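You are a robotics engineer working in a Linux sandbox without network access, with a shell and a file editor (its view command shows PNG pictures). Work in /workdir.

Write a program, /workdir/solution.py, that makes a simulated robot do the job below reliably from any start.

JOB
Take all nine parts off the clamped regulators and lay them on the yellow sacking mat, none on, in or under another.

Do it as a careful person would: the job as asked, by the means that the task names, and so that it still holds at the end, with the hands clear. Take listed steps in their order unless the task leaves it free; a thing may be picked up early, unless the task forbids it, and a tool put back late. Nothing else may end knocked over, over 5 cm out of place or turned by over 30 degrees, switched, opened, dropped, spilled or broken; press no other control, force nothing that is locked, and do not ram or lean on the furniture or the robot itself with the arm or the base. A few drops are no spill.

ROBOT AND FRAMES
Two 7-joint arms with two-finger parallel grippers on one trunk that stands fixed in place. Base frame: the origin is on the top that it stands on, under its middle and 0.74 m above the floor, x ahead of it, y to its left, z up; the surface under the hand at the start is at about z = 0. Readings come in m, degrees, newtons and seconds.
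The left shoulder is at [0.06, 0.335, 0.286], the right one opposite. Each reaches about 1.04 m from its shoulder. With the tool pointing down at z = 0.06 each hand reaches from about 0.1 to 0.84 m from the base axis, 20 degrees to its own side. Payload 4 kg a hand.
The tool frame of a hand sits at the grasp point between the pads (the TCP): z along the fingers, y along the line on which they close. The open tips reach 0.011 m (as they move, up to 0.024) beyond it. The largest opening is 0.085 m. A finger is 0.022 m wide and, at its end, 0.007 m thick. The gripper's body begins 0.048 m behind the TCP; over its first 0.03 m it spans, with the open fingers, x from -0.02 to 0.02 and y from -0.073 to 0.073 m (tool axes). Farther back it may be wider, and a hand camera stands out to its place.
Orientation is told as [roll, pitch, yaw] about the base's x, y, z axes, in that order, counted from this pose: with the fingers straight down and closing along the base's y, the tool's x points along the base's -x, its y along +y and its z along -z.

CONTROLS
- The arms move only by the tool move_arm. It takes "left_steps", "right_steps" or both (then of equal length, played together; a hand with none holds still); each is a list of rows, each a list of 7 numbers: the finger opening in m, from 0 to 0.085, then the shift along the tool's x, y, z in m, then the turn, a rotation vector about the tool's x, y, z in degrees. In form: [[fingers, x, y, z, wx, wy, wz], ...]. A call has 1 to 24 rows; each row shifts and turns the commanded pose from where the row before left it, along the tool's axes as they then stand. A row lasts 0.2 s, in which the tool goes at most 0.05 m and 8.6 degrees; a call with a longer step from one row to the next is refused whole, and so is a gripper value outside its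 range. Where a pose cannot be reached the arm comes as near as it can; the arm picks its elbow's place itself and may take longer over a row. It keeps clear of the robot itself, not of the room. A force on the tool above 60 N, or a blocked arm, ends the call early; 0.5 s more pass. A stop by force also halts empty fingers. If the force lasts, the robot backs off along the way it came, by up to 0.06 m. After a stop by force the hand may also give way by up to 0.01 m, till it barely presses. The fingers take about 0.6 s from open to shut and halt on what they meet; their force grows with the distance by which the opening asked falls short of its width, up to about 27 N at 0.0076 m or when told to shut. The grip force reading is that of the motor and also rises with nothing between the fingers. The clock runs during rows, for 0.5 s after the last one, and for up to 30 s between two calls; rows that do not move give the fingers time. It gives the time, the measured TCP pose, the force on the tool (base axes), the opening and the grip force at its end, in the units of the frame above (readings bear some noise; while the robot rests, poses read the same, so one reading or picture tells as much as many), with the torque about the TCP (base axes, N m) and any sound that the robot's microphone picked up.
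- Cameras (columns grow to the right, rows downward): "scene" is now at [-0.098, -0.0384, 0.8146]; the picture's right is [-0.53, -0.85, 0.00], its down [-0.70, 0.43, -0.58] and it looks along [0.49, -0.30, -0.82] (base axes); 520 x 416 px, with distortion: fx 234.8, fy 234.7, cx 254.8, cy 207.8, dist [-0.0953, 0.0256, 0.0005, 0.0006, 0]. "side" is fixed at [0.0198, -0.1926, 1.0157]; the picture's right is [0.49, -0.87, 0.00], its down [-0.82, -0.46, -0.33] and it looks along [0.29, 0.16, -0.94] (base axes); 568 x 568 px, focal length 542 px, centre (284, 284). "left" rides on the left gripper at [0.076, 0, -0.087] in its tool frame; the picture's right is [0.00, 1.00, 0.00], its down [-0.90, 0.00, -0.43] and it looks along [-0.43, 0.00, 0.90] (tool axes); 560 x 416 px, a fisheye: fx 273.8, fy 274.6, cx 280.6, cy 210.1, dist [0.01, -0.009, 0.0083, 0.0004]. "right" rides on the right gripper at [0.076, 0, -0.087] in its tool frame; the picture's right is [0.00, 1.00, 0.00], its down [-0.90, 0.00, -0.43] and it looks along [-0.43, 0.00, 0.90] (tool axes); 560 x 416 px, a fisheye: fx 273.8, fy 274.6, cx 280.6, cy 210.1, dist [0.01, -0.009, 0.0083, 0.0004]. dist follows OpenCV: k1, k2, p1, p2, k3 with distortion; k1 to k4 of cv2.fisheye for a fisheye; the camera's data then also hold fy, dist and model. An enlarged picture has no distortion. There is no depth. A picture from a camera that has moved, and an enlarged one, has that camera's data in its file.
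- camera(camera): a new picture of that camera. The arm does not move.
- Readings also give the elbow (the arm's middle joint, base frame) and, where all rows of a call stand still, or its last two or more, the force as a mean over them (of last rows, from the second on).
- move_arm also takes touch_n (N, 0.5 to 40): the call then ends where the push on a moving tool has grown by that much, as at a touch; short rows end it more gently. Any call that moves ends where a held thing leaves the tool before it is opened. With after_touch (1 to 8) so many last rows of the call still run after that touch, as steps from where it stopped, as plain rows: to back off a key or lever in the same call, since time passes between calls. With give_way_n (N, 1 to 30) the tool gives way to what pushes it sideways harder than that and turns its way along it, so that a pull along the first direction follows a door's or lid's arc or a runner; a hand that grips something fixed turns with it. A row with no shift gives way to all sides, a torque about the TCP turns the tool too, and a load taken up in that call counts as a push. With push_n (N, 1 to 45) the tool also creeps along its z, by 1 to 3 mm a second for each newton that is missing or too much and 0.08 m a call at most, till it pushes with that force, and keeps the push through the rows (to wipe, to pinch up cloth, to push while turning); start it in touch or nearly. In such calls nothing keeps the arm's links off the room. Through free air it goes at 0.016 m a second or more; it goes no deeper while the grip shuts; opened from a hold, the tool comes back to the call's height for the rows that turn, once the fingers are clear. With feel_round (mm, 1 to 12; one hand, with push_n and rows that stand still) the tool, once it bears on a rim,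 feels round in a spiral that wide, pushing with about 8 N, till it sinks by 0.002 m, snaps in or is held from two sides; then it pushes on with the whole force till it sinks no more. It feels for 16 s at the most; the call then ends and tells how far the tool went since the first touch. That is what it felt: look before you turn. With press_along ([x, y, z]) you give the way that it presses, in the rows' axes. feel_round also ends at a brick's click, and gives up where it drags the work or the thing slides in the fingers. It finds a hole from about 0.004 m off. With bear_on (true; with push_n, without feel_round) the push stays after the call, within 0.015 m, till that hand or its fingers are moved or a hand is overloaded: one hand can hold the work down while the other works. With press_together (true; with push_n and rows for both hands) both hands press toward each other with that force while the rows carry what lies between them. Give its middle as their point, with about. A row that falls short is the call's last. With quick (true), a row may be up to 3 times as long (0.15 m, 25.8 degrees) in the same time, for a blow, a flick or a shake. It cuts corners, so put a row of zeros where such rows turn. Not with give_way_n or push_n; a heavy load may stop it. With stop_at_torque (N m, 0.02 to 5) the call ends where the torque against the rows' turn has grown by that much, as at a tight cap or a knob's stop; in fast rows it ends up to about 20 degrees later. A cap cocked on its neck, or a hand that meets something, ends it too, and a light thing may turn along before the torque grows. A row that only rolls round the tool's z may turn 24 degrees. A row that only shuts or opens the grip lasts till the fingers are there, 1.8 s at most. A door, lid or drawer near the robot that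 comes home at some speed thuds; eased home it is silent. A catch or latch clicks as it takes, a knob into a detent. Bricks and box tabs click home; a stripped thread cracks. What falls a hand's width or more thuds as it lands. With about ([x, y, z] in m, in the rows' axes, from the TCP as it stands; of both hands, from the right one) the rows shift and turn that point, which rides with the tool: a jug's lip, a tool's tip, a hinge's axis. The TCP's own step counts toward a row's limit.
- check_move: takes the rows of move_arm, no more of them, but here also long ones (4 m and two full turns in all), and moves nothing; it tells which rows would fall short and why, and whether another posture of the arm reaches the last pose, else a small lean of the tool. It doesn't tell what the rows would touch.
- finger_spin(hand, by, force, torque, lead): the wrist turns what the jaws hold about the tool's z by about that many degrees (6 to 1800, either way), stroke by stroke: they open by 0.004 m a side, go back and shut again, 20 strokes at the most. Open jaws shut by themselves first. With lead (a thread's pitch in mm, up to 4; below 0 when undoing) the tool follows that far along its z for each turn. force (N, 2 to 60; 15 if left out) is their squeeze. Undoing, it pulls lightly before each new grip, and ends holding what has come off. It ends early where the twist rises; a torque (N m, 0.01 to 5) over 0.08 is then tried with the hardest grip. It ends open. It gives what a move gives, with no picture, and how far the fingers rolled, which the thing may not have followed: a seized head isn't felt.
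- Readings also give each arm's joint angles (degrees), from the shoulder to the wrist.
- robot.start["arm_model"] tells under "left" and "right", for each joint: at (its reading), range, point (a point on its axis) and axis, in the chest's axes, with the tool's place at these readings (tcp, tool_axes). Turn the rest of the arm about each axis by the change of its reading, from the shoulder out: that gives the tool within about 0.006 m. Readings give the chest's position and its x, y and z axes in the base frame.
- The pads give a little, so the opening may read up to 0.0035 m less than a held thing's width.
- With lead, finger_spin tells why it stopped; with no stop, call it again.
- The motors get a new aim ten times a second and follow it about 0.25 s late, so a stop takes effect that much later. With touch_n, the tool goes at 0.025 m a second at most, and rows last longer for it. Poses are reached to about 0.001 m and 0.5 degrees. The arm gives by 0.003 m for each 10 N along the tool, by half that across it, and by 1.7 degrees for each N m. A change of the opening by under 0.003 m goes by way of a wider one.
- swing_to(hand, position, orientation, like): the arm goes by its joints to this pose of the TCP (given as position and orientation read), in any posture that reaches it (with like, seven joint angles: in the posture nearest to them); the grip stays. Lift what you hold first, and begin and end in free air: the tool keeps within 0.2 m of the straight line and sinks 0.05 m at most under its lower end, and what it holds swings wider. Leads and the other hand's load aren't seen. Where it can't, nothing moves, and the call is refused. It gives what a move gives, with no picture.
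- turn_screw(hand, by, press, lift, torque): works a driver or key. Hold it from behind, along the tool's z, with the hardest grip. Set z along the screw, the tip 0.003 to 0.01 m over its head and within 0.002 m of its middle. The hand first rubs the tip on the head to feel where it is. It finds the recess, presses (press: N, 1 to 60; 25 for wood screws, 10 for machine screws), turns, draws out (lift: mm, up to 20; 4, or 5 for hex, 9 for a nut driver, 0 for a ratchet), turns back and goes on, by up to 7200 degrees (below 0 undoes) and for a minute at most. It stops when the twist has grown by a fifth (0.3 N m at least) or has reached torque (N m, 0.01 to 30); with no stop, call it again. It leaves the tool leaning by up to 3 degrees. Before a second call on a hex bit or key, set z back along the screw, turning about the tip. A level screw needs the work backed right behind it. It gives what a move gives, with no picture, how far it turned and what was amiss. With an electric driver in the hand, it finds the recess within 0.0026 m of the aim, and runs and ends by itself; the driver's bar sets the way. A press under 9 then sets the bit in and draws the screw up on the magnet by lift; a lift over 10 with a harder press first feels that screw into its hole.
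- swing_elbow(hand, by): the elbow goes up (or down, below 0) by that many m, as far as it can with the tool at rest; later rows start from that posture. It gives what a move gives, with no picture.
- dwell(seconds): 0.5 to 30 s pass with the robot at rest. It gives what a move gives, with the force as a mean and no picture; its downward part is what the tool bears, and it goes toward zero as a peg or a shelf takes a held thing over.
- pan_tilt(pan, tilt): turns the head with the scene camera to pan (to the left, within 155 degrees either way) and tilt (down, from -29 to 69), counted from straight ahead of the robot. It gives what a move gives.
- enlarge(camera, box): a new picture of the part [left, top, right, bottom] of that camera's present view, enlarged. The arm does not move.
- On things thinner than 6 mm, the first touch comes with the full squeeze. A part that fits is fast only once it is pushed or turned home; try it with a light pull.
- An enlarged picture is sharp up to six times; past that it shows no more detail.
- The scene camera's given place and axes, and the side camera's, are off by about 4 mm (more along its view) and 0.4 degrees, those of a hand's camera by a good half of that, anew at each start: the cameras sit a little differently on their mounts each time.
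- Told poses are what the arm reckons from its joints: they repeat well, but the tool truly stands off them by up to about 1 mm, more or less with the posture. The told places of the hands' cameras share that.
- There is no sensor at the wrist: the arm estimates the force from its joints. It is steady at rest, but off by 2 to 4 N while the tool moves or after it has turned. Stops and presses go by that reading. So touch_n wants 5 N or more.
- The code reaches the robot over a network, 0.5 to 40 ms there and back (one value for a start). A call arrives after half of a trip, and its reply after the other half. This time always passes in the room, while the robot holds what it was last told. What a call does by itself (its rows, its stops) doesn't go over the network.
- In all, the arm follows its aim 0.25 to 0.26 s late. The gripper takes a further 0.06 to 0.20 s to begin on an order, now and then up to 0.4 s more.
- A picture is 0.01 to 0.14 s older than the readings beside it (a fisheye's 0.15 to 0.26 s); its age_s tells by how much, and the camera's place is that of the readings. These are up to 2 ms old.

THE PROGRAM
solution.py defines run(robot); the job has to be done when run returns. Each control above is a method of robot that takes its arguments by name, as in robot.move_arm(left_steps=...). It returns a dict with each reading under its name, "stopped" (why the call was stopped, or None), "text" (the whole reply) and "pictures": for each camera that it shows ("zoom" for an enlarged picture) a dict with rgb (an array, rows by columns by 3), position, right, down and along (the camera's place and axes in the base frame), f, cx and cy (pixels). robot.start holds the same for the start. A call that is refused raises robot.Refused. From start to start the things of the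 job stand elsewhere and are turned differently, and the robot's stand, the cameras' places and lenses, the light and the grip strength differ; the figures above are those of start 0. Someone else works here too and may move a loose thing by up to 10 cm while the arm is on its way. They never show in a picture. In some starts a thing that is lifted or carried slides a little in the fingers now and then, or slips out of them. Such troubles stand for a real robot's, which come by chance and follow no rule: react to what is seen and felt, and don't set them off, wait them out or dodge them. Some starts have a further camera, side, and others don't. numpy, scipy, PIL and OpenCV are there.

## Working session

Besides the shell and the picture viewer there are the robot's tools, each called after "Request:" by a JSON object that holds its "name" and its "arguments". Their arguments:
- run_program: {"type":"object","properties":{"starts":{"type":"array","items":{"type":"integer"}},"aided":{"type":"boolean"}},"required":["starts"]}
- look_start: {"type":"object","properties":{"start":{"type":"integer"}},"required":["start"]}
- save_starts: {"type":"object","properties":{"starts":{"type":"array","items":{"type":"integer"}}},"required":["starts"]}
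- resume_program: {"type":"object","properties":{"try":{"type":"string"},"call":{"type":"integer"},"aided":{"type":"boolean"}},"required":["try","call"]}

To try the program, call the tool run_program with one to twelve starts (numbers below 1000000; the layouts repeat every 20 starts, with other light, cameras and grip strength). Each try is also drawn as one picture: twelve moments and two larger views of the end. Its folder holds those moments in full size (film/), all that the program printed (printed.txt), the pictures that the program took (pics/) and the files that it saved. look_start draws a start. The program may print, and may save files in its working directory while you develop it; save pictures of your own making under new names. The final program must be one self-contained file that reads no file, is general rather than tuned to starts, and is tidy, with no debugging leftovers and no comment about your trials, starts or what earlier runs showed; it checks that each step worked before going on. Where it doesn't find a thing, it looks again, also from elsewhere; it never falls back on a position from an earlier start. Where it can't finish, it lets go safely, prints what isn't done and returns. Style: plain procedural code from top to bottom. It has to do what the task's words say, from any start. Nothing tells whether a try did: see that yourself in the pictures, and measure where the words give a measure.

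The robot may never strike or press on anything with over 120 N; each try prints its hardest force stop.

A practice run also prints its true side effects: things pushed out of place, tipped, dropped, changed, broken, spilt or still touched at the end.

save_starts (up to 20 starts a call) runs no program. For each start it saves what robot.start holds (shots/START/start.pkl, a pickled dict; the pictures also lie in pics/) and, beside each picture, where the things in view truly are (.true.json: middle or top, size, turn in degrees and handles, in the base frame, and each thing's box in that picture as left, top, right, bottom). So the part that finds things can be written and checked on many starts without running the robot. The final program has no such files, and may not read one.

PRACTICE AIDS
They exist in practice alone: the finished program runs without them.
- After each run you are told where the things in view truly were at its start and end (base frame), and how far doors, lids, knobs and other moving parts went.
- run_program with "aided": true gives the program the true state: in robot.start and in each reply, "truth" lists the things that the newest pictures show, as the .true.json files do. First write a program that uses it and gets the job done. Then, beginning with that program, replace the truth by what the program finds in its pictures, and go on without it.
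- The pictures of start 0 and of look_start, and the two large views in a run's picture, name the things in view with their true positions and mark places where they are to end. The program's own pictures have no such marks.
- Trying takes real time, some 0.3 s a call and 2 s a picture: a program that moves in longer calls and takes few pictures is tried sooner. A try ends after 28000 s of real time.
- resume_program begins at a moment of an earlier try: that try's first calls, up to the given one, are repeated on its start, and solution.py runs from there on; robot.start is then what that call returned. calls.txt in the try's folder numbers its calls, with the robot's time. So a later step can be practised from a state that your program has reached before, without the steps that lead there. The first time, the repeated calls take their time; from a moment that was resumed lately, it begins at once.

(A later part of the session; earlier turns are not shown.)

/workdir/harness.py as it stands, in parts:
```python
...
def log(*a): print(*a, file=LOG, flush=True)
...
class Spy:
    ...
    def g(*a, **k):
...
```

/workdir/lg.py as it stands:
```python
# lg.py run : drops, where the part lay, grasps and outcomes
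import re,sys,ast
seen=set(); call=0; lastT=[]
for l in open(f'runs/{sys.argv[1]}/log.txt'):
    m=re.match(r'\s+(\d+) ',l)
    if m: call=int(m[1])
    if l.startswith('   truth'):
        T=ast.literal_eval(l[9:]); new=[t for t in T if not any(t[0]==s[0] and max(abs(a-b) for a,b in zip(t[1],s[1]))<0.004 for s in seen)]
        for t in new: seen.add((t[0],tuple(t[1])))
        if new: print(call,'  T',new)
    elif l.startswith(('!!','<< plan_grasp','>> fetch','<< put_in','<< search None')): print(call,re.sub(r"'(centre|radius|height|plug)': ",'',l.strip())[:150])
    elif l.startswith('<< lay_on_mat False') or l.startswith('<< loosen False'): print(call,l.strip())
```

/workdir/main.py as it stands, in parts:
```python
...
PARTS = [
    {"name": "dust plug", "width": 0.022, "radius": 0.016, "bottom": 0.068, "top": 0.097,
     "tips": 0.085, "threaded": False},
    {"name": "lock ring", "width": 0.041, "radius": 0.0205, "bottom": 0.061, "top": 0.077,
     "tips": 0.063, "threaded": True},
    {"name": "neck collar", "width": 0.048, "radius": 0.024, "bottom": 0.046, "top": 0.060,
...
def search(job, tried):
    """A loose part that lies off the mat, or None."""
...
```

```bash
cd /workdir && awk '/^ +472 /,/^ +484 /' runs/021_start142/log.txt | cut -c1-260
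```

```text
    472 dwell {'seconds': 0.5} t793.7 p[0.5132, 0.0583, 0.3003] o[0.1, -0.1, -0.3] F[1.8, 0.7, 0.8] w0.0853 g0.1 E-0.1679 J[36, 43, -13, 45, 9, 92, 135]  
   truth [('white ring', [0.461, 0.075, 0.008], 180), ('white ring', [0.38, -0.279, 0.008], 0), ('red plug', [0.532, 0.229, 0.015], 110), ('black plug', [0.369, -0.367, 0.014], 49), ('red plug', [0.419, -0.368, 0.015], 0)]
<< read_table [([0.461, 0.0755], 0.021, 'H'), ([0.379, -0.2783], 0.021, 'H'), ([0.4235, -0.3655], 0.017, 'P'), ([0.5293, 0.231], 0.018, 'P')]
<< plan_grasp [-15, -20, 0.041, 0.063, [0.461, 0.0755, 0.0058]]
<< free_slots [[[0.406, -0.22], '[..]'], [[0.354, -0.228], '[..]'], [[0.374, -0.18], '[..]']]
    474 move_arm {'right_steps': 4} t796.0 p[0.4541, 0.0766, 0.3002] o[0.1, -20.0, -14.9] F[-0.4, -0.1, 2.4] w0.0631 g0.1 E-0.1621 J[53, 31, -5, 70, 22, 74, 103]  
    475 move_arm {'right_steps': 5} t797.5 p[0.4533, 0.078, 0.1342] o[-0.1, -20.0, -14.8] F[0.0, 0.0, 1.5] w0.0631 g0.0 E-0.113 J[55, 40, -2, 86, 26, 51, 92]  
    476 move_arm {'right_steps': 22, 'touch_n': 7} t802.4 p[0.4521, 0.0785, 0.0268] o[0.0, -19.9, -14.8] F[0.7, 2.4, -1.7] w0.0631 g0.1 E-0.062 J[58, 50, 2, 90, 29, 37, 86]  
    477 move_arm {'right_steps': 1} t803.5 p[0.4519, 0.078, 0.0267] o[0.0, -19.9, -15.3] F[-0.9, 1.6, 0.4] w0.0 g19.9 E-0.062 J[58, 50, 2, 90, 29, 37, 86]  
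    478 move_arm {'right_steps': 1} t804.8 p[0.4519, 0.0781, 0.0267] o[0.0, -19.9, -15.3] F[-0.4, 2.5, 0.3] w0.0631 g0.0 E-0.062 J[58, 50, 2, 90, 29, 37, 86]  
<< fetch None
    479 move_arm {'right_steps': 3} t805.9 p[0.4516, 0.078, 0.1407] o[0.1, -19.8, -15.2] F[-0.3, 0.1, -0.5] w0.0631 g0.0 E-0.116 J[55, 39, -2, 86, 26, 52, 92]  
    480 move_arm {'right_steps': 4} t807.2 p[0.4526, 0.0781, 0.2996] o[0.1, -19.8, -15.3] F[0.9, 0.3, -1.7] w0.0853 g0.1 E-0.16 J[53, 31, -5, 70, 22, 74, 102]  
    481 move_arm {'right_steps': 5} t809.5 p[0.4053, -0.0932, 0.3002] o[-0.7, -9.0, -7.0] F[0.7, -0.4, -0.5] w0.0853 g0.1 E-0.2881 J[32, 12, -9, 95, 10, 68, 129]  
    482 move_arm {'right_steps': 4} t810.8 p[0.3674, -0.2301, 0.3014] o[-0.1, -0.3, -0.3] F[0.8, 0.4, 0.5] w0.0853 g0.1 E-0.3292 J[15, 3, -3, 104, 0, 72, 162]  
    483 dwell {'seconds': 0.5} t811.8 p[0.3671, -0.2301, 0.3012] o[-0.3, -0.2, -0.3] F[0.3, -0.1, -0.2] w0.0853 g0.0 E-0.3291 J[15, 3, -3, 104, 1, 72, 161]  
   truth [('white ring', [0.439, 0.159, 0.008], 180), ('white ring', [0.38, -0.279, 0.008], 0), ('red plug', [0.532, 0.229, 0.015], 110), ('black plug', [0.369, -0.367, 0.014], 49), ('red plug', [0.419, -0.368, 0.015], 0)]
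<< read_table [([0.3793, -0.2785], 0.021, 'H'), ([0.4374, 0.1588], 0.021, 'H'), ([0.4204, -0.3694], 0.02, 'P'), ([0.3703, -0.3669], 0.014, 'P')]
>> search [[[0.4595, 0.076]]]
    485 move_arm {'right_steps': 4} t814.9 p[0.3592, -0.0837, 0.3008] o[-0.3, -0.2, -0.3] F[1.1, -0.3, 0.3] w0.0853 g0.0 E-0.2882 J[33, 12, -9, 94, 2, 74, 138]  
    486 move_arm {'right_steps': 4} t816.2 p[0.3513, 0.0644, 0.2999] o[-0.1, 0.3, 0.2] F[1.1, -0.5, 0.9] w0.0853 g0.1 E-0.199 J[47, 26, -10, 74, 4, 80, 123]  
    487 dwell {'seconds': 0.5} t817.2 p[0.3516, 0.0638, 0.3003] o[0.2, 0.2, 0.1] F[1.5, -0.2, -0.1] w0.0853 g0.0 E-0.2001 J[47, 26, -10, 75, 4, 80, 123]  
   truth [('white ring', [0.439, 0.159, 0.008], 180), ('white ring', [0.38, -0.279, 0.008], 0), ('red plug', [0.532, 0.229, 0.015], 110), ('black plug', [0.369, -0.367, 0.014], 49), ('red plug', [0.419, -0.368, 0.015], 0)]
<< read_table [([0.437, 0.1597], 0.021, 'H'), ([0.3789, -0.2779], 0.021, 'H'), ([0.4225, -0.375], 0.027, 'P'), ([0.3685, -0.371], 0.017, 'P')]
<< search {'centre': [0.437, 0.1597], 'radius': 0.0206, 'height': 0.017}
>> fetch [{'centre': [0.437, 0.1597], 'radius': 0.0206, 'height': 0.017}]
    489 move_arm {'right_steps': 4} t820.0 p[0.4652, 0.1079, 0.301] o[0.1, -0.2, 0.2] F[1.1, 0.6, -0.7] w0.0853 g0.1 E-0.1378 J[44, 42, -9, 45, 6, 92, 130]  
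    490 dwell {'seconds': 0.5} t821.0 p[0.4652, 0.1078, 0.3009] o[0.1, -0.1, 0.2] F[1.2, 1.3, -0.6] w0.0853 g0.1 E-0.1378 J[44, 42, -9, 46, 6, 92, 130]  
   truth [('white ring', [0.439, 0.159, 0.008], 180), ('white ring', [0.38, -0.279, 0.008], 0), ('red plug', [0.532, 0.229, 0.015], 110), ('black plug', [0.369, -0.367, 0.014], 49), ('red plug', [0.419, -0.368, 0.015], 0)]
<< read_table [([0.4386, 0.1599], 0.021, 'H'), ([0.3785, -0.278], 0.021, 'H'), ([0.5291, 0.2301], 0.018, 'P')]
<< plan_grasp [-30, 0, 0.041, 0.063, [0.4386, 0.1599, 0.002]]
<< free_slots [[[0.322, -0.36], '[..]'], [[0.326, -0.308], '[..]'], [[0.302, -0.264], '[..]']]
    492 move_arm {'right_steps': 4} t824.0 p[0.4249, 0.1423, 0.2991] o[-0.4, -0.1, -30.3] F[0.2, -0.1, 1.2] w0.0631 g0.0 E-0.1119 J[51, 43, -4, 45, 3, 93, 96]  
    493 move_arm {'right_steps': 5} t825.5 p[0.4394, 0.1606, 0.1351] o[0.1, 0.0, -30.3] F[0.4, 0.2, -0.6] w0.0631 g0.1 E-0.0821 J[51, 51, -3, 60, 3, 70, 96]  
    494 move_arm {'right_steps': 23, 'touch_n': 7} t830.6 p[0.4393, 0.1607, 0.0249] o[0.0, 0.0, -29.8] F[-0.1, 1.7, 2.7] w0.0631 g0.0 E-0.0581 J[50, 58, -4, 65, 4, 57, 96]  
    495 move_arm {'right_steps': 1} t832.2 p[0.4392, 0.1606, 0.0247] o[0.0, 0.0, -29.8] F[-0.9, 1.2, 2.3] w0.0407 g26.7 E-0.0581 J[50, 58, -4, 65, 4, 57, 96]  
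<< plan_route [[0.3655, 0.1606, 0.035], [0.3655, -0.1045, 0.018], [0.322, -0.36, 0.135]]
    496 move_arm {'right_steps': 3} t833.4 p[0.4388, 0.1595, 0.0581] o[0.0, 0.1, -29.8] F[1.7, -0.4, 0.8] w0.0407 g26.5 E-0.0639 J[51, 56, -3, 64, 2, 60, 97]  
    497 move_arm {'right_steps': 3} t834.6 p[0.3648, 0.1614, 0.0573] o[0.1, -0.1, -29.8] F[0.5, 1.1, 0.6] w0.0407 g26.5 E-0.062 J[56, 51, -3, 76, 3, 54, 90]  
    498 move_arm {'right_steps': 2} t835.5 p[0.3654, 0.1614, 0.04] o[0.1, -0.1, -29.9] F[0.3, -0.2, -0.2] w0.0407 g27.1 E-0.0569 J[56, 52, -3, 76, 3, 52, 90]  
    499 move_arm {'right_steps': 6} t837.3 p[0.3656, 0.0165, 0.0413] o[0.2, -0.1, -29.8] F[-0.3, 1.5, 2.1] w0.0407 g26.4 E-0.136 J[46, 41, -4, 103, 5, 36, 98]  
    500 move_arm {'right_steps': 5} t838.8 p[0.3655, -0.1045, 0.0412] o[0.2, 0.0, -29.8] F[1.1, 1.7, 0.6] w0.0407 g26.4 E-0.2051 J[33, 35, -5, 119, 6, 26, 108]  
    501 move_arm {'right_steps': 10} t841.3 p[0.3654, -0.1043, 0.1575] o[0.1, -0.1, -29.8] F[-0.1, 1.5, 0.3] w0.0407 g26.2 E-0.258 J[31, 21, -7, 112, 3, 47, 110]  
    502 move_arm {'right_steps': 6} t843.0 p[0.3413, -0.2439, 0.1572] o[0.0, -0.1, -30.3] F[-0.4, 1.2, 1.0] w0.0405 g26.6 E-0.3172 J[12, 11, -5, 126, 2, 42, 131]  
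    503 move_arm {'right_steps': 5} t844.5 p[0.321, -0.36, 0.157] o[-0.1, -0.1, -30.3] F[1.8, 0.7, 0.9] w0.0405 g26.4 E-0.3411 J[-6, 8, 1, 131, 0, 41, 157]  
    504 move_arm {'right_steps': 24, 'touch_n': 6} t849.8 p[0.3208, -0.3596, 0.0874] o[-0.2, -0.1, -30.2] F[-0.9, -0.5, 0.5] w0.0405 g26.6 E-0.351 J[-7, 19, 0, 137, 0, 24, 156]  
    505 move_arm {'right_steps': 23, 'touch_n': 6} t855.0 p[0.3215, -0.3599, 0.0251] o[-0.2, -0.1, -29.8] F[1.2, 1.2, 0.4] w0.0405 g27.1 E-0.3661 J[-8, 31, -2, 140, 8, 8, 149] stopped in row 23 (right hand): the force on the tool changed by as much as was aske
    506 move_arm {'right_steps': 1} t856.1 p[0.3214, -0.3599, 0.0251] o[-0.2, -0.1, -29.8] F[1.0, 1.3, -0.1] w0.0524 g0.0 E-0.3661 J[-8, 31, -2, 140, 8, 8, 149]  
<< lay_on_mat True
<< fetch None
    507 move_arm {'right_steps': 3} t857.2 p[0.321, -0.3599, 0.1401] o[-0.1, -0.2, -29.8] F[-0.7, 0.8, 0.2] w0.0524 g0.1 E-0.3519 J[-13, 10, -8, 133, 3, 37, 154]  
    508 move_arm {'right_steps': 5} t858.7 p[0.37, -0.3609, 0.3001] o[-0.1, 0.0, -29.8] F[0.5, 0.6, -0.3] w0.0853 g0.0 E-0.3382 J[-14, 2, -8, 106, 0, 72, 156]  
    509 move_arm {'right_steps': 4} t860.1 p[0.3659, -0.2302, 0.2994] o[-0.3, 0.0, -0.2] F[0.0, 0.4, -0.6] w0.0853 g0.0 E-0.3361 J[-1, 4, -20, 104, 2, 72, 160]  
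    510 dwell {'seconds': 0.5} t861.1 p[0.3663, -0.2307, 0.2999] o[-0.1, -0.1, -0.3] F[0.2, 0.7, -1.2] w0.0853 g0.1 E-0.336 J[-1, 4, -20, 104, 2, 72, 160]  
<< read_table [([0.3215, -0.359], 0.021, 'H'), ([0.3795, -0.2783], 0.021, 'H'), ([0.4205, -0.369], 0.02, 'P'), ([0.37, -0.3663], 0.014, 'P')]
>> search [[[0.4595, 0.076], [0.437, 0.1597]]]
    512 move_arm {'right_steps': 4} t863.5 p[0.3587, -0.082, 0.3002] o[-0.2, 0.0, -0.4] F[-1.2, -0.2, -0.1] w0.0853 g0.0 E-0.3071 J[17, 14, -28, 94, 7, 74, 133]  
    513 move_arm {'right_steps': 4} t864.9 p[0.3507, 0.0658, 0.3006] o[0.0, 0.2, 0.0] F[-2.0, 0.0, -0.7] w0.0853 g0.0 E-0.2181 J[36, 29, -30, 74, 14, 81, 115]  
    514 dwell {'seconds': 0.5} t865.9 p[0.3511, 0.0652, 0.3007] o[0.1, 0.2, 0.0] F[-1.0, -0.1, -0.8] w0.0853 g0.0 E-0.2191 J[36, 29, -30, 74, 14, 81, 115]  
<< read_table [([0.3788, -0.2778], 0.021, 'H'), ([0.3225, -0.358], 0.029, 'odd'), ([0.4225, -0.375], 0.027, 'P'), ([0.3695, -0.3705], 0.018, 'P')]
    516 swing_elbow {'by': 0.1} t867.9 p[0.3513, 0.065, 0.3003] o[0.1, 0.2, 0.0] F[-1.0, -0.3, 0.4] w0.0853 g0.0 E-0.202 J[45, 26, -13, 74, 6, 80, 122]  ['right hand out of reach, approached as far as the arm can: row 1']
    517 move_arm {'right_steps': 4} t869.4 p[0.3362, -0.0704, 0.3002] o[0.2, 0.2, -0.1] F[0.3, -1.1, 0.4] w0.0853 g0.1 E-0.292 J[32, 11, -13, 96, 2, 74, 134]  
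    518 dwell {'seconds': 0.5} t870.4 p[0.3361, -0.0699, 0.3] o[0.1, 0.2, 0.0] F[-0.6, -1.2, 1.4] w0.0853 g0.0 E-0.2911 J[32, 11, -13, 95, 2, 74, 134]  
<< read_table [([0.379, -0.2777], 0.021, 'H'), ([0.3214, -0.3585], 0.021, 'H'), ([0.4225, -0.3725], 0.024, 'P'), ([0.37, -0.3684], 0.016, 'P')]
    520 move_arm {'right_steps': 4} t872.5 p[0.336, 0.084, 0.2995] o[-0.1, 0.2, -0.1] F[-0.5, -0.6, -1.7] w0.0853 g0.1 E-0.191 J[48, 28, -14, 73, 6, 81, 119]  
    521 move_arm {'right_steps': 3} t873.6 p[0.3354, 0.1977, 0.2991] o[-0.4, -0.2, 0.0] F[-0.5, -0.5, -0.4] w0.0853 g0.1 E-0.0921 J[57, 43, -14, 46, 10, 93, 113]  
    522 dwell {'seconds': 0.5} t874.6 p[0.3357, 0.1985, 0.2994] o[-0.1, -0.3, 0.0] F[-0.4, -0.5, 0.4] w0.0853 g0.0 E-0.093 J[57, 43, -14, 46, 10, 92, 113]  
<< read_table [([0.3805, -0.2765], 0.03, 'odd'), ([0.422, -0.3645], 0.018, 'P')]
    524 move_arm {'right_steps': 5} t877.4 p[0.3487, 0.0005, 0.2995] o[-0.1, -0.3, -5.2] F[-1.8, 0.9, 0.1] w0.0853 g0.0 E-0.247 J[40, 19, -13, 85, 5, 76, 122]  
    525 move_arm {'right_steps': 4} t878.7 p[0.3592, -0.1591, 0.2998] o[0.3, 0.0, -9.3] F[-0.3, -0.5, -0.4] w0.0853 g0.1 E-0.3179 J[22, 6, -8, 101, 1, 72, 140]  
    526 move_arm {'right_steps': 4} t880.0 p[0.369, -0.318, 0.2997] o[0.4, 0.1, -13.5] F[-1.3, 0.7, -0.4] w0.0853 g0.0 E-0.334 J[6, 1, 4, 107, -1, 72, 165]  
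    527 dwell {'seconds': 0.5} t881.1 p[0.3693, -0.3171, 0.2999] o[0.2, 0.0, -13.5] F[-1.4, 0.4, -0.1] w0.0853 g0.1 E-0.3339 J[6, 1, 4, 107, 0, 72, 165]  
<< read_table [([0.3212, -0.3595], 0.021, 'H'), ([0.379, -0.2786], 0.021, 'H'), ([0.4194, -0.3677], 0.018, 'P'), ([0.3699, -0.3653], 0.013, 'P')]
    529 move_arm {'right_steps': 6} t884.4 p[0.2983, -0.1099, 0.2991] o[-0.2, 0.1, -6.9] F[-0.7, 0.1, 0.6] w0.0853 g0.0 E-0.3221 J[27, 4, -17, 104, 1, 72, 129]  
    530 move_arm {'right_steps': 6} t886.2 p[0.2262, 0.0991, 0.2981] o[-0.5, 0.2, 0.0] F[-1.7, 0.7, -0.1] w0.0853 g0.0 E-0.1989 J[54, 24, -23, 80, 9, 78, 103]  
    531 dwell {'seconds': 0.5} t887.2 p[0.2266, 0.0984, 0.2993] o[-0.2, 0.1, -0.1] F[-1.6, -0.4, 0.5] w0.0853 g0.1 E-0.2009 J[54, 23, -23, 80, 9, 78, 103]  
<< read_table [([0.3205, -0.357], 0.03, 'odd')]
    533 move_arm {'right_steps': 4} t889.8 p[0.2731, -0.0426, 0.2989] o[-0.2, 0.1, 0.0] F[-0.6, -0.5, 0.6] w0.0853 g0.1 E-0.2969 J[35, 9, -21, 99, 4, 73, 123]  
    534 move_arm {'right_steps': 3} t890.9 p[0.3086, -0.1495, 0.2998] o[0.3, 0.0, 0.1] F[0.1, 0.7, -0.4] w0.0853 g0.1 E-0.3322 J[22, 2, -14, 107, 0, 72, 144]  
    535 dwell {'seconds': 0.5} t891.9 p[0.3085, -0.1494, 0.2997] o[0.0, 0.1, 0.1] F[-0.5, 1.1, -0.5] w0.0853 g0.1 E-0.331 J[22, 2, -14, 106, 0, 72, 144]  
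<< read_table [([0.3785, -0.278], 0.021, 'H'), ([0.3208, -0.3582], 0.021, 'H'), ([0.4214, -0.3709], 0.022, 'P'), ([0.3704, -0.3673], 0.015, 'P')]
    537 move_arm {'right_steps': 6} t895.2 p[0.4333, -0.3169, 0.3004] o[0.1, -0.2, -13.5] F[-0.6, 0.5, 0.2] w0.0853 g0.0 E-0.3321 J[3, 10, 1, 97, 0, 73, 165]  
    538 dwell {'seconds': 0.5} t896.2 p[0.4333, -0.317, 0.3002] o[0.1, -0.2, -13.5] F[-0.3, 0.0, 0.1] w0.0853 g0.1 E-0.3321 J[3, 10, 1, 97, 0, 73, 165]  
<< read_table [([0.3213, -0.3595], 0.021, 'H'), ([0.3795, -0.2787], 0.021, 'H'), ([0.4186, -0.3679], 0.018, 'P'), ([0.3691, -0.3654], 0.014, 'P')]
    540 move_arm {'right_steps': 4} t899.0 p[0.4355, -0.1604, 0.2995] o[-0.1, 0.3, -6.8] F[-0.8, -0.4, 0.4] w0.0853 g0.1 E-0.296 J[20, 15, -5, 90, 1, 75, 148]  
    541 move_arm {'right_steps': 4} t900.3 p[0.4368, -0.0006, 0.2994] o[-0.3, 0.4, -0.3] F[-2.7, 0.3, -0.2] w0.0853 g0.1 E-0.2187 J[36, 28, -8, 72, 4, 81, 136]  
    542 dwell {'seconds': 0.5} t901.4 p[0.4373, -0.0019, 0.2996] o[-0.1, 0.3, -0.3] F[-1.8, -0.3, -0.3] w0.0853 g0.0 E-0.2209 J[36, 28, -8, 72, 4, 81, 136]  
<< read_table [([0.3788, -0.2792], 0.021, 'H'), ([0.3209, -0.3599], 0.021, 'H'), ([0.4215, -0.374], 0.025, 'P'), ([0.5296, 0.2319], 0.019, 'P'), ([0.3685, -0.3698], 0.017, 'P')]
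<< search {'centre': [0.5296, 0.2319], 'radius': 0.0187, 'height': 0.032}
>> fetch [{'centre': [0.5296, 0.2319], 'radius': 0.0187, 'height': 0.032}]
    544 move_arm {'right_steps': 3} t903.4 p[0.4746, 0.0977, 0.2995] o[-0.2, -0.1, 0.2] F[-0.6, -0.6, 0.5] w0.0853 g0.0 E-0.1409 J[43, 42, -8, 46, 6, 92, 132]  
    545 dwell {'seconds': 0.5} t904.4 p[0.4748, 0.0973, 0.2999] o[-0.1, -0.2, 0.2] F[-0.9, -1.2, 0.3] w0.0853 g0.1 E-0.142 J[43, 42, -8, 46, 6, 92, 132]  
<< read_table [([0.3791, -0.2789], 0.021, 'H'), ([0.5295, 0.2298], 0.018, 'P')]
<< plan_grasp None
<< fetch None
    547 move_arm {'right_steps': 5} t907.4 p[0.4153, -0.0829, 0.2995] o[-0.2, -0.1, 0.2] F[-0.2, -1.2, -0.7] w0.0853 g0.0 E-0.2731 J[29, 18, -8, 86, 3, 76, 143]  
    548 move_arm {'right_steps': 4} t908.8 p[0.3671, -0.2296, 0.2994] o[0.5, -0.3, -0.4] F[-0.3, 1.0, 1.3] w0.0853 g0.1 E-0.3301 J[14, 3, -4, 105, 0, 72, 162]  
    549 dwell {'seconds': 0.5} t909.8 p[0.3673, -0.2288, 0.2993] o[0.2, -0.2, -0.3] F[-0.3, 1.0, 2.3] w0.0853 g0.1 E-0.3291 J[14, 3, -4, 105, 0, 72, 162]  
<< read_table [([0.3215, -0.359], 0.021, 'H'), ([0.3793, -0.2788], 0.021, 'H'), ([0.4205, -0.3695], 0.02, 'P'), ([0.3702, -0.3661], 0.014, 'P')]
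>> search [[[0.4595, 0.076], [0.437, 0.1597], [0.5296, 0.2319]]]
    551 move_arm {'right_steps': 4} t912.8 p[0.3597, -0.0837, 0.2996] o[0.1, 0.4, 0.0] F[-1.8, 1.0, 0.0] w0.0853 g0.0 E-0.2919 J[28, 13, -14, 94, 3, 74, 138]  
    552 move_arm {'right_steps': 4} t914.1 p[0.3514, 0.0649, 0.3003] o[-0.2, 0.4, 0.0] F[0.2, 0.4, 0.6] w0.0853 g0.0 E-0.202 J[45, 27, -14, 74, 6, 81, 122]  
    553 dwell {'seconds': 0.5} t915.2 p[0.3514, 0.0643, 0.3004] o[0.1, 0.4, 0.0] F[0.5, -0.1, 0.4] w0.0853 g0.2 E-0.203 J[45, 26, -14, 74, 6, 80, 122]  
<< read_table [([0.379, -0.278], 0.024, 'H'), ([0.323, -0.358], 0.029, 'odd'), ([0.4225, -0.3755], 0.027, 'P'), ([0.368, -0.371], 0.018, 'P')]
    555 move_arm {'right_steps': 4} t917.9 p[0.3364, -0.0684, 0.2997] o[0.0, -0.2, 0.1] F[-0.9, -0.6, 1.1] w0.0853 g0.0 E-0.292 J[32, 11, -14, 96, 3, 73, 134]  
    556 dwell {'seconds': 0.5} t918.9 p[0.3364, -0.0685, 0.2996] o[0.0, -0.2, 0.1] F[-1.2, -0.7, 1.1] w0.0853 g0.1 E-0.292 J[32, 11, -14, 96, 3, 73, 134]  
< truncated lines 107-1330 >
...81, 143]  
<< read_table [([0.2495, -0.1675], 0.024, 'H'), ([0.2937, -0.2151], 0.024, 'H'), ([0.3693, -0.2199], 0.024, 'H'), ([0.3128, -0.272], 0.021, 'H'), ([0.3789, -0.2787], 0.021, 'H'), ([0.3208, -0.3592], 0.021, 'H'), ([0.42, -0.374], 0.025, 'P'), ([0.5305, 0.2315],
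<< search {'centre': [0.5305, 0.2315], 'radius': 0.0186, 'height': 0.032}
>> fetch [{'centre': [0.5305, 0.2315], 'radius': 0.0186, 'height': 0.032}]
    1618 move_arm {'right_steps': 3} t2392.3 p[0.4757, 0.0973, 0.3006] o[-0.1, 0.0, 0.2] F[0.4, -1.3, 1.5] w0.0853 g0.1 E-0.1151 J[50, 42, 13, 46, -8, 93, 139]  
    1619 dwell {'seconds': 0.5} t2393.3 p[0.4758, 0.097, 0.3005] o[0.1, 0.0, 0.2] F[0.4, -1.1, 1.6] w0.0853 g0.1 E-0.1161 J[50, 42, 13, 46, -8, 92, 139]  
<< read_table [([0.3694, -0.2193], 0.024, 'H'), ([0.379, -0.2785], 0.021, 'H'), ([0.2956, -0.2139], 0.021, 'H'), ([0.5295, 0.2305], 0.018, 'P')]
<< plan_grasp None
<< fetch None
    1621 move_arm {'right_steps': 5} t2396.3 p[0.4151, -0.0835, 0.2998] o[0.2, -0.2, -0.2] F[1.4, -0.6, 1.9] w0.0853 g0.1 E-0.2438 J[45, 18, 14, 87, -4, 76, 150]  
    1622 move_arm {'right_steps': 4} t2397.6 p[0.3648, -0.2304, 0.2995] o[0.5, -0.3, -0.3] F[2.0, -1.1, -0.1] w0.0853 g0.1 E-0.3242 J[34, 2, 18, 106, -1, 72, 163]  
    1623 dwell {'seconds': 0.5} t2398.6 p[0.3656, -0.2289, 0.2994] o[0.2, -0.2, -0.3] F[1.6, -1.0, 0.0] w0.0853 g0.1 E-0.3229 J[34, 3, 17, 106, -1, 72, 163]  
<< read_table [([0.2496, -0.1674], 0.024, 'H'), ([0.294, -0.215], 0.024, 'H'), ([0.3133, -0.2729], 0.021, 'H'), ([0.321, -0.3592], 0.021, 'H'), ([0.3693, -0.2195], 0.024, 'H'), ([0.379, -0.279], 0.021, 'H'), ([0.4205, -0.3693], 0.02, 'P'), ([0.3704, -0.3662], 
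>> search [[[0.5299, 0.2321], [0.5305, 0.2315]]]
    1625 move_arm {'right_steps': 4} t2401.6 p[0.359, -0.0837, 0.2997] o[0.1, -0.1, -0.4] F[0.4, -1.7, 0.9] w0.0853 g0.0 E-0.2691 J[49, 12, 12, 95, -2, 74, 143]  
    1626 move_arm {'right_steps': 4} t2402.9 p[0.3524, 0.0648, 0.2997] o[-0.3, 0.3, -0.2] F[1.9, -1.2, 0.8] w0.0853 g0.2 E-0.175 J[59, 26, 9, 74, -4, 80, 130]  
    1627 dwell {'seconds': 0.5} t2403.9 p[0.3521, 0.0642, 0.2993] o[-0.1, 0.3, -0.1] F[0.1, -0.9, 0.1] w0.0853 g0.2 E-0.176 J[59, 26, 9, 75, -4, 80, 130]  
<< read_table [([0.294, -0.2155], 0.024, 'H'), ([0.2496, -0.1676], 0.024, 'H'), ([0.3693, -0.2191], 0.024, 'H'), ([0.313, -0.2723], 0.021, 'H'), ([0.3795, -0.278], 0.024, 'H'), ([0.3211, -0.3591], 0.024, 'H'), ([0.4215, -0.376], 0.027, 'P'), ([0.3687, -0.3704]
    1629 move_arm {'right_steps': 4} t2406.8 p[0.3359, -0.0691, 0.3] o[0.0, -0.2, -0.1] F[0.5, -3.2, 0.4] w0.0853 g0.0 E-0.2739 J[51, 10, 9, 96, -2, 73, 138]  
    1630 dwell {'seconds': 0.5} t2407.8 p[0.3359, -0.0692, 0.3003] o[0.0, -0.3, 0.0] F[0.5, -2.2, 0.2] w0.0853 g0.0 E-0.2739 J[51, 10, 9, 96, -2, 73, 138]  
<< read_table [([0.2499, -0.1673], 0.024, 'H'), ([0.2939, -0.2153], 0.024, 'H'), ([0.3695, -0.2197], 0.024, 'H'), ([0.3128, -0.2722], 0.021, 'H'), ([0.3787, -0.278], 0.021, 'H'), ([0.321, -0.3585], 0.021, 'H'), ([0.422, -0.373], 0.023, 'P'), ([0.3701, -0.3684]
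    1632 move_arm {'right_steps': 4} t2410.4 p[0.3359, 0.0821, 0.3016] o[0.0, 0.2, -0.1] F[1.0, -0.2, 0.0] w0.0853 g0.0 E-0.1712 J[60, 26, 6, 73, -3, 81, 126]  
    1633 move_arm {'right_steps': 3} t2412.3 p[0.3352, 0.1979, 0.3009] o[-0.1, 0.2, -0.1] F[1.1, -1.5, 0.1] w0.0853 g0.0 E-0.0771 J[65, 42, 7, 46, -5, 92, 120]  
    1634 dwell {'seconds': 0.5} t2413.3 p[0.336, 0.1975, 0.3007] o[-0.1, 0.2, -0.1] F[1.3, -1.8, 1.7] w0.0853 g0.1 E-0.077 J[65, 42, 7, 46, -5, 92, 120]  
<< read_table [([0.2495, -0.1672], 0.024, 'H'), ([0.2937, -0.2146], 0.024, 'H'), ([0.369, -0.2195], 0.024, 'H'), ([0.378, -0.277], 0.03, 'odd'), ([0.4227, -0.3643], 0.019, 'P')]
    1636 move_arm {'right_steps': 5} t2416.2 p[0.3492, 0.0, 0.3002] o[0.2, 0.2, -4.9] F[2.2, -2.0, 0.9] w0.0853 g0.1 E-0.2251 J[54, 18, 8, 86, -3, 76, 129]  
    1637 move_arm {'right_steps': 4} t2417.5 p[0.359, -0.1587, 0.2986] o[0.2, 0.3, -9.3] F[1.1, -1.4, 0.8] w0.0853 g0.1 E-0.3029 J[43, 6, 15, 102, -2, 72, 144]  
    1638 move_arm {'right_steps': 4} t2418.8 p[0.3698, -0.3176, 0.2986] o[0.4, 0.2, -13.5] F[2.1, -2.1, -0.5] w0.0853 g0.0 E-0.331 J[27, 1, 26, 107, -1, 72, 166]  
    1639 dwell {'seconds': 0.5} t2419.8 p[0.3696, -0.3163, 0.2982] o[0.1, 0.2, -13.5] F[1.4, -1.3, -0.9] w0.0853 g0.0 E-0.33 J[27, 1, 26, 107, -1, 72, 165]  
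<< read_table [([0.2494, -0.1669], 0.024, 'H'), ([0.2935, -0.2148], 0.024, 'H'), ([0.3133, -0.2725], 0.021, 'H'), ([0.3213, -0.3593], 0.021, 'H'), ([0.3692, -0.2192], 0.024, 'H'), ([0.379, -0.2785], 0.021, 'H'), ([0.4195, -0.3678], 0.018, 'P'), ([0.3697, -0.36
    1641 move_arm {'right_steps': 6} t2422.4 p[0.297, -0.1087, 0.2988] o[0.2, -0.2, -6.6] F[2.4, -1.5, 0.3] w0.0853 g0.1 E-0.3162 J[46, 3, 4, 105, 0, 72, 131]  
    1642 move_arm {'right_steps': 6} t2424.9 p[0.2256, 0.0981, 0.3003] o[-0.1, -0.3, 0.1] F[0.6, -2.2, 1.2] w0.0853 g0.0 E-0.1911 J[68, 21, -2, 81, 1, 78, 110]  
    1643 dwell {'seconds': 0.5} t2425.9 p[0.2256, 0.098, 0.3] o[-0.2, -0.3, 0.1] F[0.2, -2.0, 1.2] w0.0853 g0.0 E-0.1909 J[68, 21, -2, 81, 1, 78, 110]  
<< read_table [([0.2497, -0.1673], 0.024, 'H'), ([0.2937, -0.2149], 0.024, 'H'), ([0.3689, -0.2189], 0.024, 'H'), ([0.3125, -0.271], 0.021, 'H'), ([0.3215, -0.357], 0.03, 'odd')]
    1645 move_arm {'right_steps': 4} t2428.6 p[0.2731, -0.0428, 0.2994] o[0.1, -0.2, 0.2] F[1.2, -1.8, 0.6] w0.0853 g0.0 E-0.2879 J[53, 8, 0, 100, 0, 72, 127]  
    1646 move_arm {'right_steps': 3} t2429.7 p[0.3085, -0.1497, 0.2982] o[0.3, -0.1, 0.2] F[2.0, -0.8, 0.6] w0.0853 g0.1 E-0.3299 J[42, 1, 6, 108, 0, 71, 145]  
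    1647 dwell {'seconds': 0.5} t2430.7 p[0.3081, -0.1488, 0.2985] o[0.1, -0.2, 0.2] F[1.8, -0.7, 0.0] w0.0853 g0.1 E-0.3289 J[42, 1, 6, 108, 0, 72, 144]  
<< read_table [([0.2495, -0.167], 0.024, 'H'), ([0.2936, -0.2146], 0.024, 'H'), ([0.3692, -0.2194], 0.024, 'H'), ([0.3129, -0.2717], 0.021, 'H'), ([0.3782, -0.2778], 0.021, 'H'), ([0.3207, -0.358], 0.021, 'H'), ([0.421, -0.371], 0.022, 'P'), ([0.3711, -0.3666]
    1649 move_arm {'right_steps': 6} t2433.3 p[0.4342, -0.3185, 0.2989] o[0.2, 0.3, -13.6] F[0.9, -0.6, 1.1] w0.0853 g0.0 E-0.3031 J[24, 10, 27, 98, -5, 74, 171]  
    1650 dwell {'seconds': 0.5} t2434.3 p[0.434, -0.3185, 0.2988] o[0.2, 0.2, -13.5] F[1.8, -1.1, 0.3] w0.0853 g0.0 E-0.304 J[24, 10, 27, 98, -5, 74, 171]  
<< read_table [([0.2934, -0.2146], 0.024, 'H'), ([0.3127, -0.2725], 0.021, 'H'), ([0.3213, -0.3595], 0.021, 'H'), ([0.3691, -0.2194], 0.024, 'H'), ([0.3795, -0.2787], 0.021, 'H'), ([0.4186, -0.3679], 0.018, 'P'), ([0.3688, -0.3657], 0.014, 'P')]
    1652 move_arm {'right_steps': 4} t2437.2 p[0.4357, -0.1599, 0.2993] o[-0.2, 0.2, -7.0] F[1.7, -0.8, -0.4] w0.0853 g0.1 E-0.263 J[39, 15, 20, 91, -5, 75, 154]  
    1653 move_arm {'right_steps': 4} t2438.5 p[0.4367, 0.0008, 0.2988] o[-0.3, 0.2, -0.3] F[0.6, -0.7, 0.8] w0.0853 g0.0 E-0.1838 J[50, 27, 15, 73, -7, 81, 144]  
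    1654 dwell {'seconds': 0.5} t2439.5 p[0.4369, -0.0003, 0.299] o[0.0, 0.1, -0.3] F[0.2, -1.1, 1.7] w0.0853 g0.1 E-0.1851 J[50, 27, 15, 73, -7, 81, 144]  
<< read_table [([0.2495, -0.1675], 0.024, 'H'), ([0.2937, -0.2153], 0.024, 'H'), ([0.3693, -0.2199], 0.024, 'H'), ([0.3125, -0.2725], 0.021, 'H'), ([0.3788, -0.2786], 0.021, 'H'), ([0.321, -0.3593], 0.021, 'H'), ([0.4205, -0.374], 0.025, 'P'), ([0.5298, 0.232]
<< search {'centre': [0.5298, 0.232], 'radius': 0.0186, 'height': 0.032}
>> fetch [{'centre': [0.5298, 0.232], 'radius': 0.0186, 'height': 0.032}]
    1656 move_arm {'right_steps': 3} t2441.4 p[0.4763, 0.0974, 0.3001] o[-0.2, 0.1, 0.1] F[2.8, -2.0, 0.7] w0.0853 g0.0 E-0.1141 J[50, 42, 13, 46, -8, 93, 139]  
    1657 dwell {'seconds': 0.5} t2442.4 p[0.4758, 0.0965, 0.3] o[0.0, 0.1, 0.1] F[0.5, -1.6, 1.1] w0.0853 g0.1 E-0.115 J[50, 42, 13, 46, -8, 93, 139]  
<< read_table [([0.369, -0.2193], 0.024, 'H'), ([0.3789, -0.2787], 0.021, 'H'), ([0.2959, -0.2139], 0.021, 'H'), ([0.5295, 0.23], 0.018, 'P')]
<< plan_grasp None
<< fetch None
    1659 move_arm {'right_steps': 5} t2445.4 p[0.4153, -0.0833, 0.3003] o[-0.1, 0.1, 0.2] F[1.3, -1.6, 1.0] w0.0853 g0.1 E-0.2402 J[46, 18, 16, 87, -5, 76, 150]  
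    1660 move_arm {'right_steps': 4} t2446.7 p[0.3657, -0.2297, 0.3007] o[0.1, 0.0, -0.3] F[2.5, -0.4, 1.1] w0.0853 g0.1 E-0.3221 J[36, 3, 19, 105, -1, 72, 163]  
    1661 dwell {'seconds': 0.5} t2447.7 p[0.3668, -0.2288, 0.3006] o[-0.2, 0.1, -0.3] F[2.5, -1.5, 0.4] w0.0853 g0.1 E-0.3211 J[36, 3, 19, 105, -1, 72, 163]  
<< read_table [([0.2498, -0.1673], 0.024, 'H'), ([0.294, -0.215], 0.024, 'H'), ([0.3135, -0.273], 0.021, 'H'), ([0.3211, -0.3591], 0.021, 'H'), ([0.3695, -0.2197], 0.024, 'H'), ([0.3795, -0.2786], 0.021, 'H'), ([0.421, -0.3691], 0.019, 'P'), ([0.3701, -0.3666]
>> search [[[0.5299, 0.2321], [0.5305, 0.2315], [0.5298, 0.232]]]
    1663 move_arm {'right_steps': 4} t2450.9 p[0.3594, -0.083, 0.3006] o[-0.2, 0.1, -0.3] F[1.5, -3.2, -0.8] w0.0853 g0.1 E-0.2659 J[50, 12, 13, 95, -3, 74, 143]  
    1664 move_arm {'right_steps': 4} t2452.2 p[0.3507, 0.0642, 0.3001] o[-0.1, 0.1, 0.2] F[2.3, -1.0, 0.7] w0.0853 g0.1 E-0.176 J[60, 26, 10, 75, -4, 80, 130]  
    1665 dwell {'seconds': 0.5} t2453.2 p[0.3508, 0.064, 0.3001] o[0.2, 0.0, 0.2] F[1.8, -0.5, 0.3] w0.0853 g0.1 E-0.1769 J[60, 25, 10, 75, -4, 80, 130]  
<< read_table [([0.2496, -0.1676], 0.024, 'H'), ([0.2938, -0.215], 0.024, 'H'), ([0.369, -0.2195], 0.024, 'H'), ([0.3129, -0.2719], 0.021, 'H'), ([0.3788, -0.2778], 0.021, 'H'), ([0.3225, -0.358], 0.029, 'odd'), ([0.4225, -0.3755], 0.027, 'P'), ([0.3687, -0.37
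    1667 move_arm {'right_steps': 4} t2455.4 p[0.3358, -0.0699, 0.3004] o[0.0, 0.0, -0.3] F[0.1, -1.2, 0.9] w0.0853 g0.1 E-0.273 J[52, 10, 10, 96, -2, 74, 139]  
    1668 dwell {'seconds': 0.5} t2456.4 p[0.3358, -0.0699, 0.3005] o[-0.1, 0.0, -0.3] F[0.1, -2.1, 0.8] w0.0853 g0.2 E-0.2719 J[52, 10, 10, 96, -2, 74, 139]  
<< read_table [([0.2499, -0.1673], 0.024, 'H'), ([0.2937, -0.2151], 0.024, 'H'), ([0.3695, -0.2197], 0.024, 'H'), ([0.3127, -0.2718], 0.021, 'H'), ([0.3789, -0.2779], 0.021, 'H'), ([0.321, -0.3587], 0.021, 'H'), ([0.422, -0.3725], 0.023, 'P'), ([0.3698, -0.368
    1670 move_arm {'right_steps': 4} t2458.5 p[0.3346, 0.0839, 0.2997] o[-0.6, 0.1, 0.2] F[0.7, -1.8, 2.7] w0.0853 g0.1 E-0.1671 J[61, 27, 8, 73, -3, 81, 126]  
    1671 move_arm {'right_steps': 3} t2459.7 p[0.3343, 0.1985, 0.3004] o[-0.5, 0.0, 0.1] F[0.5, -0.6, 0.9] w0.0853 g0.1 E-0.0739 J[66, 42, 8, 45, -5, 93, 120]  
    1672 dwell {'seconds': 0.5} t2460.7 p[0.3341, 0.1982, 0.2999] o[-0.3, 0.0, 0.1] F[0.6, -2.3, 0.4] w0.0853 g0.1 E-0.075 J[66, 42, 8, 46, -5, 93, 120]  
<< read_table [([0.2495, -0.1665], 0.024, 'H'), ([0.2936, -0.2143], 0.024, 'H'), ([0.3693, -0.2191], 0.024, 'H'), ([0.3785, -0.2765], 0.03, 'odd'), ([0.4224, -0.365], 0.018, 'P')]
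    1674 move_arm {'right_steps': 5} t2463.6 p[0.3479, 0.0016, 0.2993] o[-0.2, -0.1, -5.0] F[0.9, -2.4, 1.6] w0.0853 g0.0 E-0.2209 J[56, 18, 10, 86, -3, 76, 129]  
    1675 move_arm {'right_steps': 4} t2464.9 p[0.359, -0.1585, 0.2984] o[0.2, -0.2, -9.3] F[1.7, -2.1, -0.9] w0.0853 g0.0 E-0.3051 J[42, 6, 14, 102, -2, 72, 143]  
    1676 move_arm {'right_steps': 4} t2466.2 p[0.3693, -0.3173, 0.2983] o[0.5, -0.1, -13.3] F[1.5, -2.0, 0.9] w0.0853 g0.1 E-0.332 J[26, 1, 25, 108, -1, 72, 166]  
    1677 dwell {'seconds': 0.5} t2467.2 p[0.3696, -0.316, 0.2982] o[0.2, -0.2, -13.2] F[2.7, -1.0, -0.2] w0.0853 g0.1 E-0.332 J[27, 1, 25, 108, 0, 72, 165]  
<< read_table [([0.2491, -0.1671], 0.024, 'H'), ([0.2935, -0.215], 0.024, 'H'), ([0.3127, -0.2725], 0.021, 'H'), ([0.3207, -0.3595], 0.021, 'H'), ([0.3689, -0.2194], 0.024, 'H'), ([0.3786, -0.2788], 0.021, 'H'), ([0.4189, -0.3681], 0.018, 'P'), ([0.3695, -0.36
    1679 move_arm {'right_steps': 6} t2470.6 p[0.2997, -0.1094, 0.299] o[-0.1, -0.1, -7.2] F[1.3, -1.0, 0.4] w0.0853 g0.0 E-0.3148 J[46, 4, 3, 104, 0, 72, 131]  
    1680 move_arm {'right_steps': 6} t2472.3 p[0.2286, 0.0995, 0.2999] o[-0.3, 0.2, -0.4] F[1.5, -0.5, 1.7] w0.0853 g0.0 E-0.1881 J[67, 22, -2, 80, 0, 78, 111]  
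    1681 dwell {'seconds': 0.5} t2473.3 p[0.2285, 0.0986, 0.3001] o[-0.1, 0.2, -0.4] F[0.9, -0.2, 1.5] w0.0853 g0.1 E-0.1899 J[67, 22, -2, 81, 0, 78, 111]  
<< read_table [([0.2497, -0.1673], 0.024, 'H'), ([0.2934, -0.2149], 0.024, 'H'), ([0.368, -0.2195], 0.024, 'H'), ([0.3127, -0.272], 0.024, 'H'), ([0.322, -0.357], 0.03, 'odd')]
    1683 move_arm {'right_steps': 4} t2475.4 p[0.2754, -0.0441, 0.2997] o[0.2, 0.0, -0.1] F[4.0, -1.9, 0.0] w0.0853 g0.0 E-0.286 J[55, 8, 3, 100, -1, 73, 128]  
    1684 move_arm {'right_steps': 3} t2477.2 p[0.3098, -0.1489, 0.2998] o[0.2, 0.0, 0.0] F[1.2, -2.8, 1.8] w0.0853 g0.0 E-0.328 J[44, 1, 9, 107, 0, 72, 145]  
    1685 dwell {'seconds': 0.5} t2478.3 p[0.3098, -0.1489, 0.2997] o[0.2, 0.0, -0.1] F[1.0, -2.5, 1.5] w0.0853 g0.0 E-0.328 J[44, 1, 9, 107, 0, 72, 145]  
<< read_table [([0.2499, -0.1673], 0.024, 'H'), ([0.2938, -0.2152], 0.024, 'H'), ([0.3132, -0.272], 0.021, 'H'), ([0.3694, -0.2196], 0.024, 'H'), ([0.3789, -0.2779], 0.021, 'H'), ([0.321, -0.3585], 0.021, 'H'), ([0.42, -0.372], 0.022, 'P'), ([0.3715, -0.3666],
    1687 move_arm {'right_steps': 6} t2481.5 p[0.4339, -0.3164, 0.3006] o[-0.2, 0.1, -13.1] F[0.2, -1.9, 2.0] w0.0853 g0.0 E-0.3009 J[26, 10, 29, 97, -5, 74, 171]  
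    1688 dwell {'seconds': 0.5} t2482.5 p[0.4339, -0.3164, 0.3004] o[-0.2, 0.1, -13.1] F[-0.2, -1.7, 1.9] w0.0853 g0.0 E-0.3012 J[26, 10, 29, 97, -5, 74, 171]  
<< read_table [([0.2935, -0.2149], 0.024, 'H'), ([0.3127, -0.2725], 0.021, 'H'), ([0.3213, -0.3595], 0.021, 'H'), ([0.369, -0.2195], 0.024, 'H'), ([0.3795, -0.279], 0.021, 'H'), ([0.4187, -0.368], 0.018, 'P'), ([0.3691, -0.3659], 0.014, 'P')]
    1690 move_arm {'right_steps': 4} t2485.4 p[0.4356, -0.1604, 0.3001] o[0.1, -0.1, -6.9] F[0.2, -0.4, 1.1] w0.0853 g0.2 E-0.2662 J[38, 15, 19, 91, -5, 75, 154]  
    1691 move_arm {'right_steps': 4} t2486.7 p[0.4366, -0.0014, 0.2999] o[-0.1, -0.2, -0.1] F[0.3, -0.7, 0.8] w0.0853 g0.1 E-0.185 J[51, 27, 16, 73, -7, 81, 145]  
    1692 dwell {'seconds': 0.5} t2487.8 p[0.4366, -0.0018, 0.3] o[0.2, -0.2, -0.1] F[-0.3, -1.7, 2.0] w0.0853 g0.0 E-0.186 J[51, 27, 16, 74, -7, 80, 145]  
<< read_table [([0.2499, -0.1674], 0.024, 'H'), ([0.294, -0.215], 0.024, 'H'), ([0.3696, -0.2199], 0.024, 'H'), ([0.3132, -0.2716], 0.021, 'H'), ([0.3794, -0.2782], 0.021, 'H'), ([0.3213, -0.359], 0.021, 'H'), ([0.4205, -0.374], 0.025, 'P'), ([0.5306, 0.2315],
    1694 move_arm {'right_steps': 5} t2490.8 p[0.3852, 0.1708, 0.3017] o[0.0, -0.2, -0.2] F[2.4, -0.4, 1.7] w0.0853 g0.1 E-0.0819 J[62, 42, 14, 46, -9, 93, 127]  
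    1695 dwell {'seconds': 0.5} t2491.8 p[0.3849, 0.1707, 0.3009] o[-0.1, -0.2, -0.2] F[2.0, -0.8, 0.9] w0.0853 g0.1 E-0.082 J[62, 42, 14, 46, -9, 93, 127]  
<< read_table [([0.2495, -0.1665], 0.024, 'H'), ([0.2933, -0.2141], 0.024, 'H'), ([0.369, -0.2185], 0.024, 'H'), ([0.378, -0.277], 0.029, 'odd'), ([0.422, -0.362], 0.016, 'P')]
<< search None
<< put_in_order 8
```

```bash
cd /workdir && cat > mkinject.py <<'E'
# mkinject.py RUN CALL : solution.py that goes on from that moment with the survey of that try
import sys,pickle,re,numpy as np
r,c=sys.argv[1],int(sys.argv[2]); P=pickle.load(open(f'runs/{r}/pics.pkl','rb')); e=min(P,key=lambda e:abs(e[0]-c))
err=re.search(r'<< survey .* err (\[.*?\])',open(f'runs/{r}/log.txt').read())[1]
regs=[(g['place'].tolist(),len(g['parts'])) for g in e[4][0]]
open('solution.py','w').write(open('main.py').read()+open('harness.py').read()+f'''
def park_left_arm(job): pass
def survey(job):
    job['camera_error'] = np.array({err}); job['mat'] = np.array({e[4][1].tolist()})
    job['regulators'] = [dict(place=np.array(p), parts=PARTS[3 - n:]) for p, n in {regs}]
'''); print(e[0],regs)
E
python mkinject.py 021_start147 207
```

```text
207 [([0.2742500000000003, 0.01700000000000057], 1), ([0.2742500000000003, 0.11500000000000066], 1), ([0.2742500000000003, 0.21300000000000074], 1)]
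```

Request:
{"name": "resume_program", "arguments": {"try": "021_start147", "call": 207, "aided": true}}

```text
start 147: the program ran to its end; ended at 689 s after 81 calls; force stops 0; side effects: none; picture: runs/022_start147/film.png
truly, at the start (base frame, m): yellow sacking mat top [0.335, -0.21, 0.0], turned -90.0 degrees; cream neck collar middle [0.275, 0.213, 0.053], turned -90.0 degrees; cream neck collar middle [0.275, 0.115, 0.053], turned -90.0 degrees; cream neck collar middle [0.275, 0.017, 0.053], turned -90.0 degrees; white lock ring middle [0.275, 0.213, 0.069], turned -90.0 degrees; white lock ring middle [0.275, 0.115, 0.069], turned -90.0 degrees; white lock ring middle [0.275, 0.017, 0.069], turned -90.0 degrees; red dust plug middle [0.275, 0.213, 0.083], turned -90.0 degrees; black dust plug middle [0.275, 0.115, 0.083], turned -90.0 degrees; red dust plug middle [0.275, 0.017, 0.083], turned -90.0 degrees; stripping chart middle [0.576, 0.04, 0.132], turned -93.0 degrees; clamped regulators middle [0.275, 0.115, 0.04], turned -90.0 degrees
truly, at the end (base frame, m): yellow sacking mat top [0.335, -0.21, 0.0], turned -90.0 degrees; cream neck collar middle [0.31, -0.185, 0.007], turned -90.0 degrees; cream neck collar middle [0.376, -0.193, 0.007], turned -90.0 degrees; cream neck collar middle [0.298, -0.252, 0.007], turned -91.0 degrees; white lock ring middle [0.433, -0.212, 0.008], turned -138.0 degrees; white lock ring middle [0.36, -0.256, 0.008], turned -93.0 degrees; white lock ring middle [0.331, -0.312, 0.008], turned 159.0 degrees; red dust plug middle [0.412, -0.267, 0.015], turned -33.0 degrees; black dust plug middle [0.38, -0.317, 0.015], turned -90.0 degrees; red dust plug middle [0.43, -0.316,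 0.015], turned -101.0 degrees; stripping chart middle [0.576, 0.04, 0.132], turned -93.0 degrees; clamped regulators middle [0.275, 0.115, 0.04], turned -90.0 degrees
Done: all 9 parts lie apart on the mat.
{'elbow': -0.336, 'calls': 81, 'force': 5.7070132293521105, 'search': 1, 'fetch': 1, 'warn': 2, 'swing_elbow': 2} time 689.2
```

```bash
cd /workdir && python lg.py 022_start147 | cut -c1-150 | head -12; python mkinject.py 021_start126 479
```

```text
1   T [('white ring', [0.477, 0.22, 0.009], 3), ('white ring', [0.36, -0.256, 0.008], 0), ('white ring', [0.331, -0.312, 0.008], 180), ('red plug', [0
5 >> fetch [{[0.4731, 0.2199], 0.0206, 0.017}]
8 << plan_grasp [0, -20, 0.041, 0.063, [0.4671, 0.2196, 0.0058]]
25   T [('white ring', [0.433, -0.212, 0.008], 0)]
25 << put_in_order 6
41   T [('cream collar', [0.298, -0.252, 0.007], 0)]
41 << put_in_order 7
60   T [('cream collar', [0.376, -0.193, 0.007], 0)]
60 << put_in_order 8
80   T [('cream collar', [0.31, -0.185, 0.007], 0)]
80 << put_in_order 9
479 [([0.2750833333333336, 0.0158333333333339], 0), ([0.27475000000000027, 0.11400000000000066], 0), ([0.2750833333333336, 0.21183333333333407], 0)]
```

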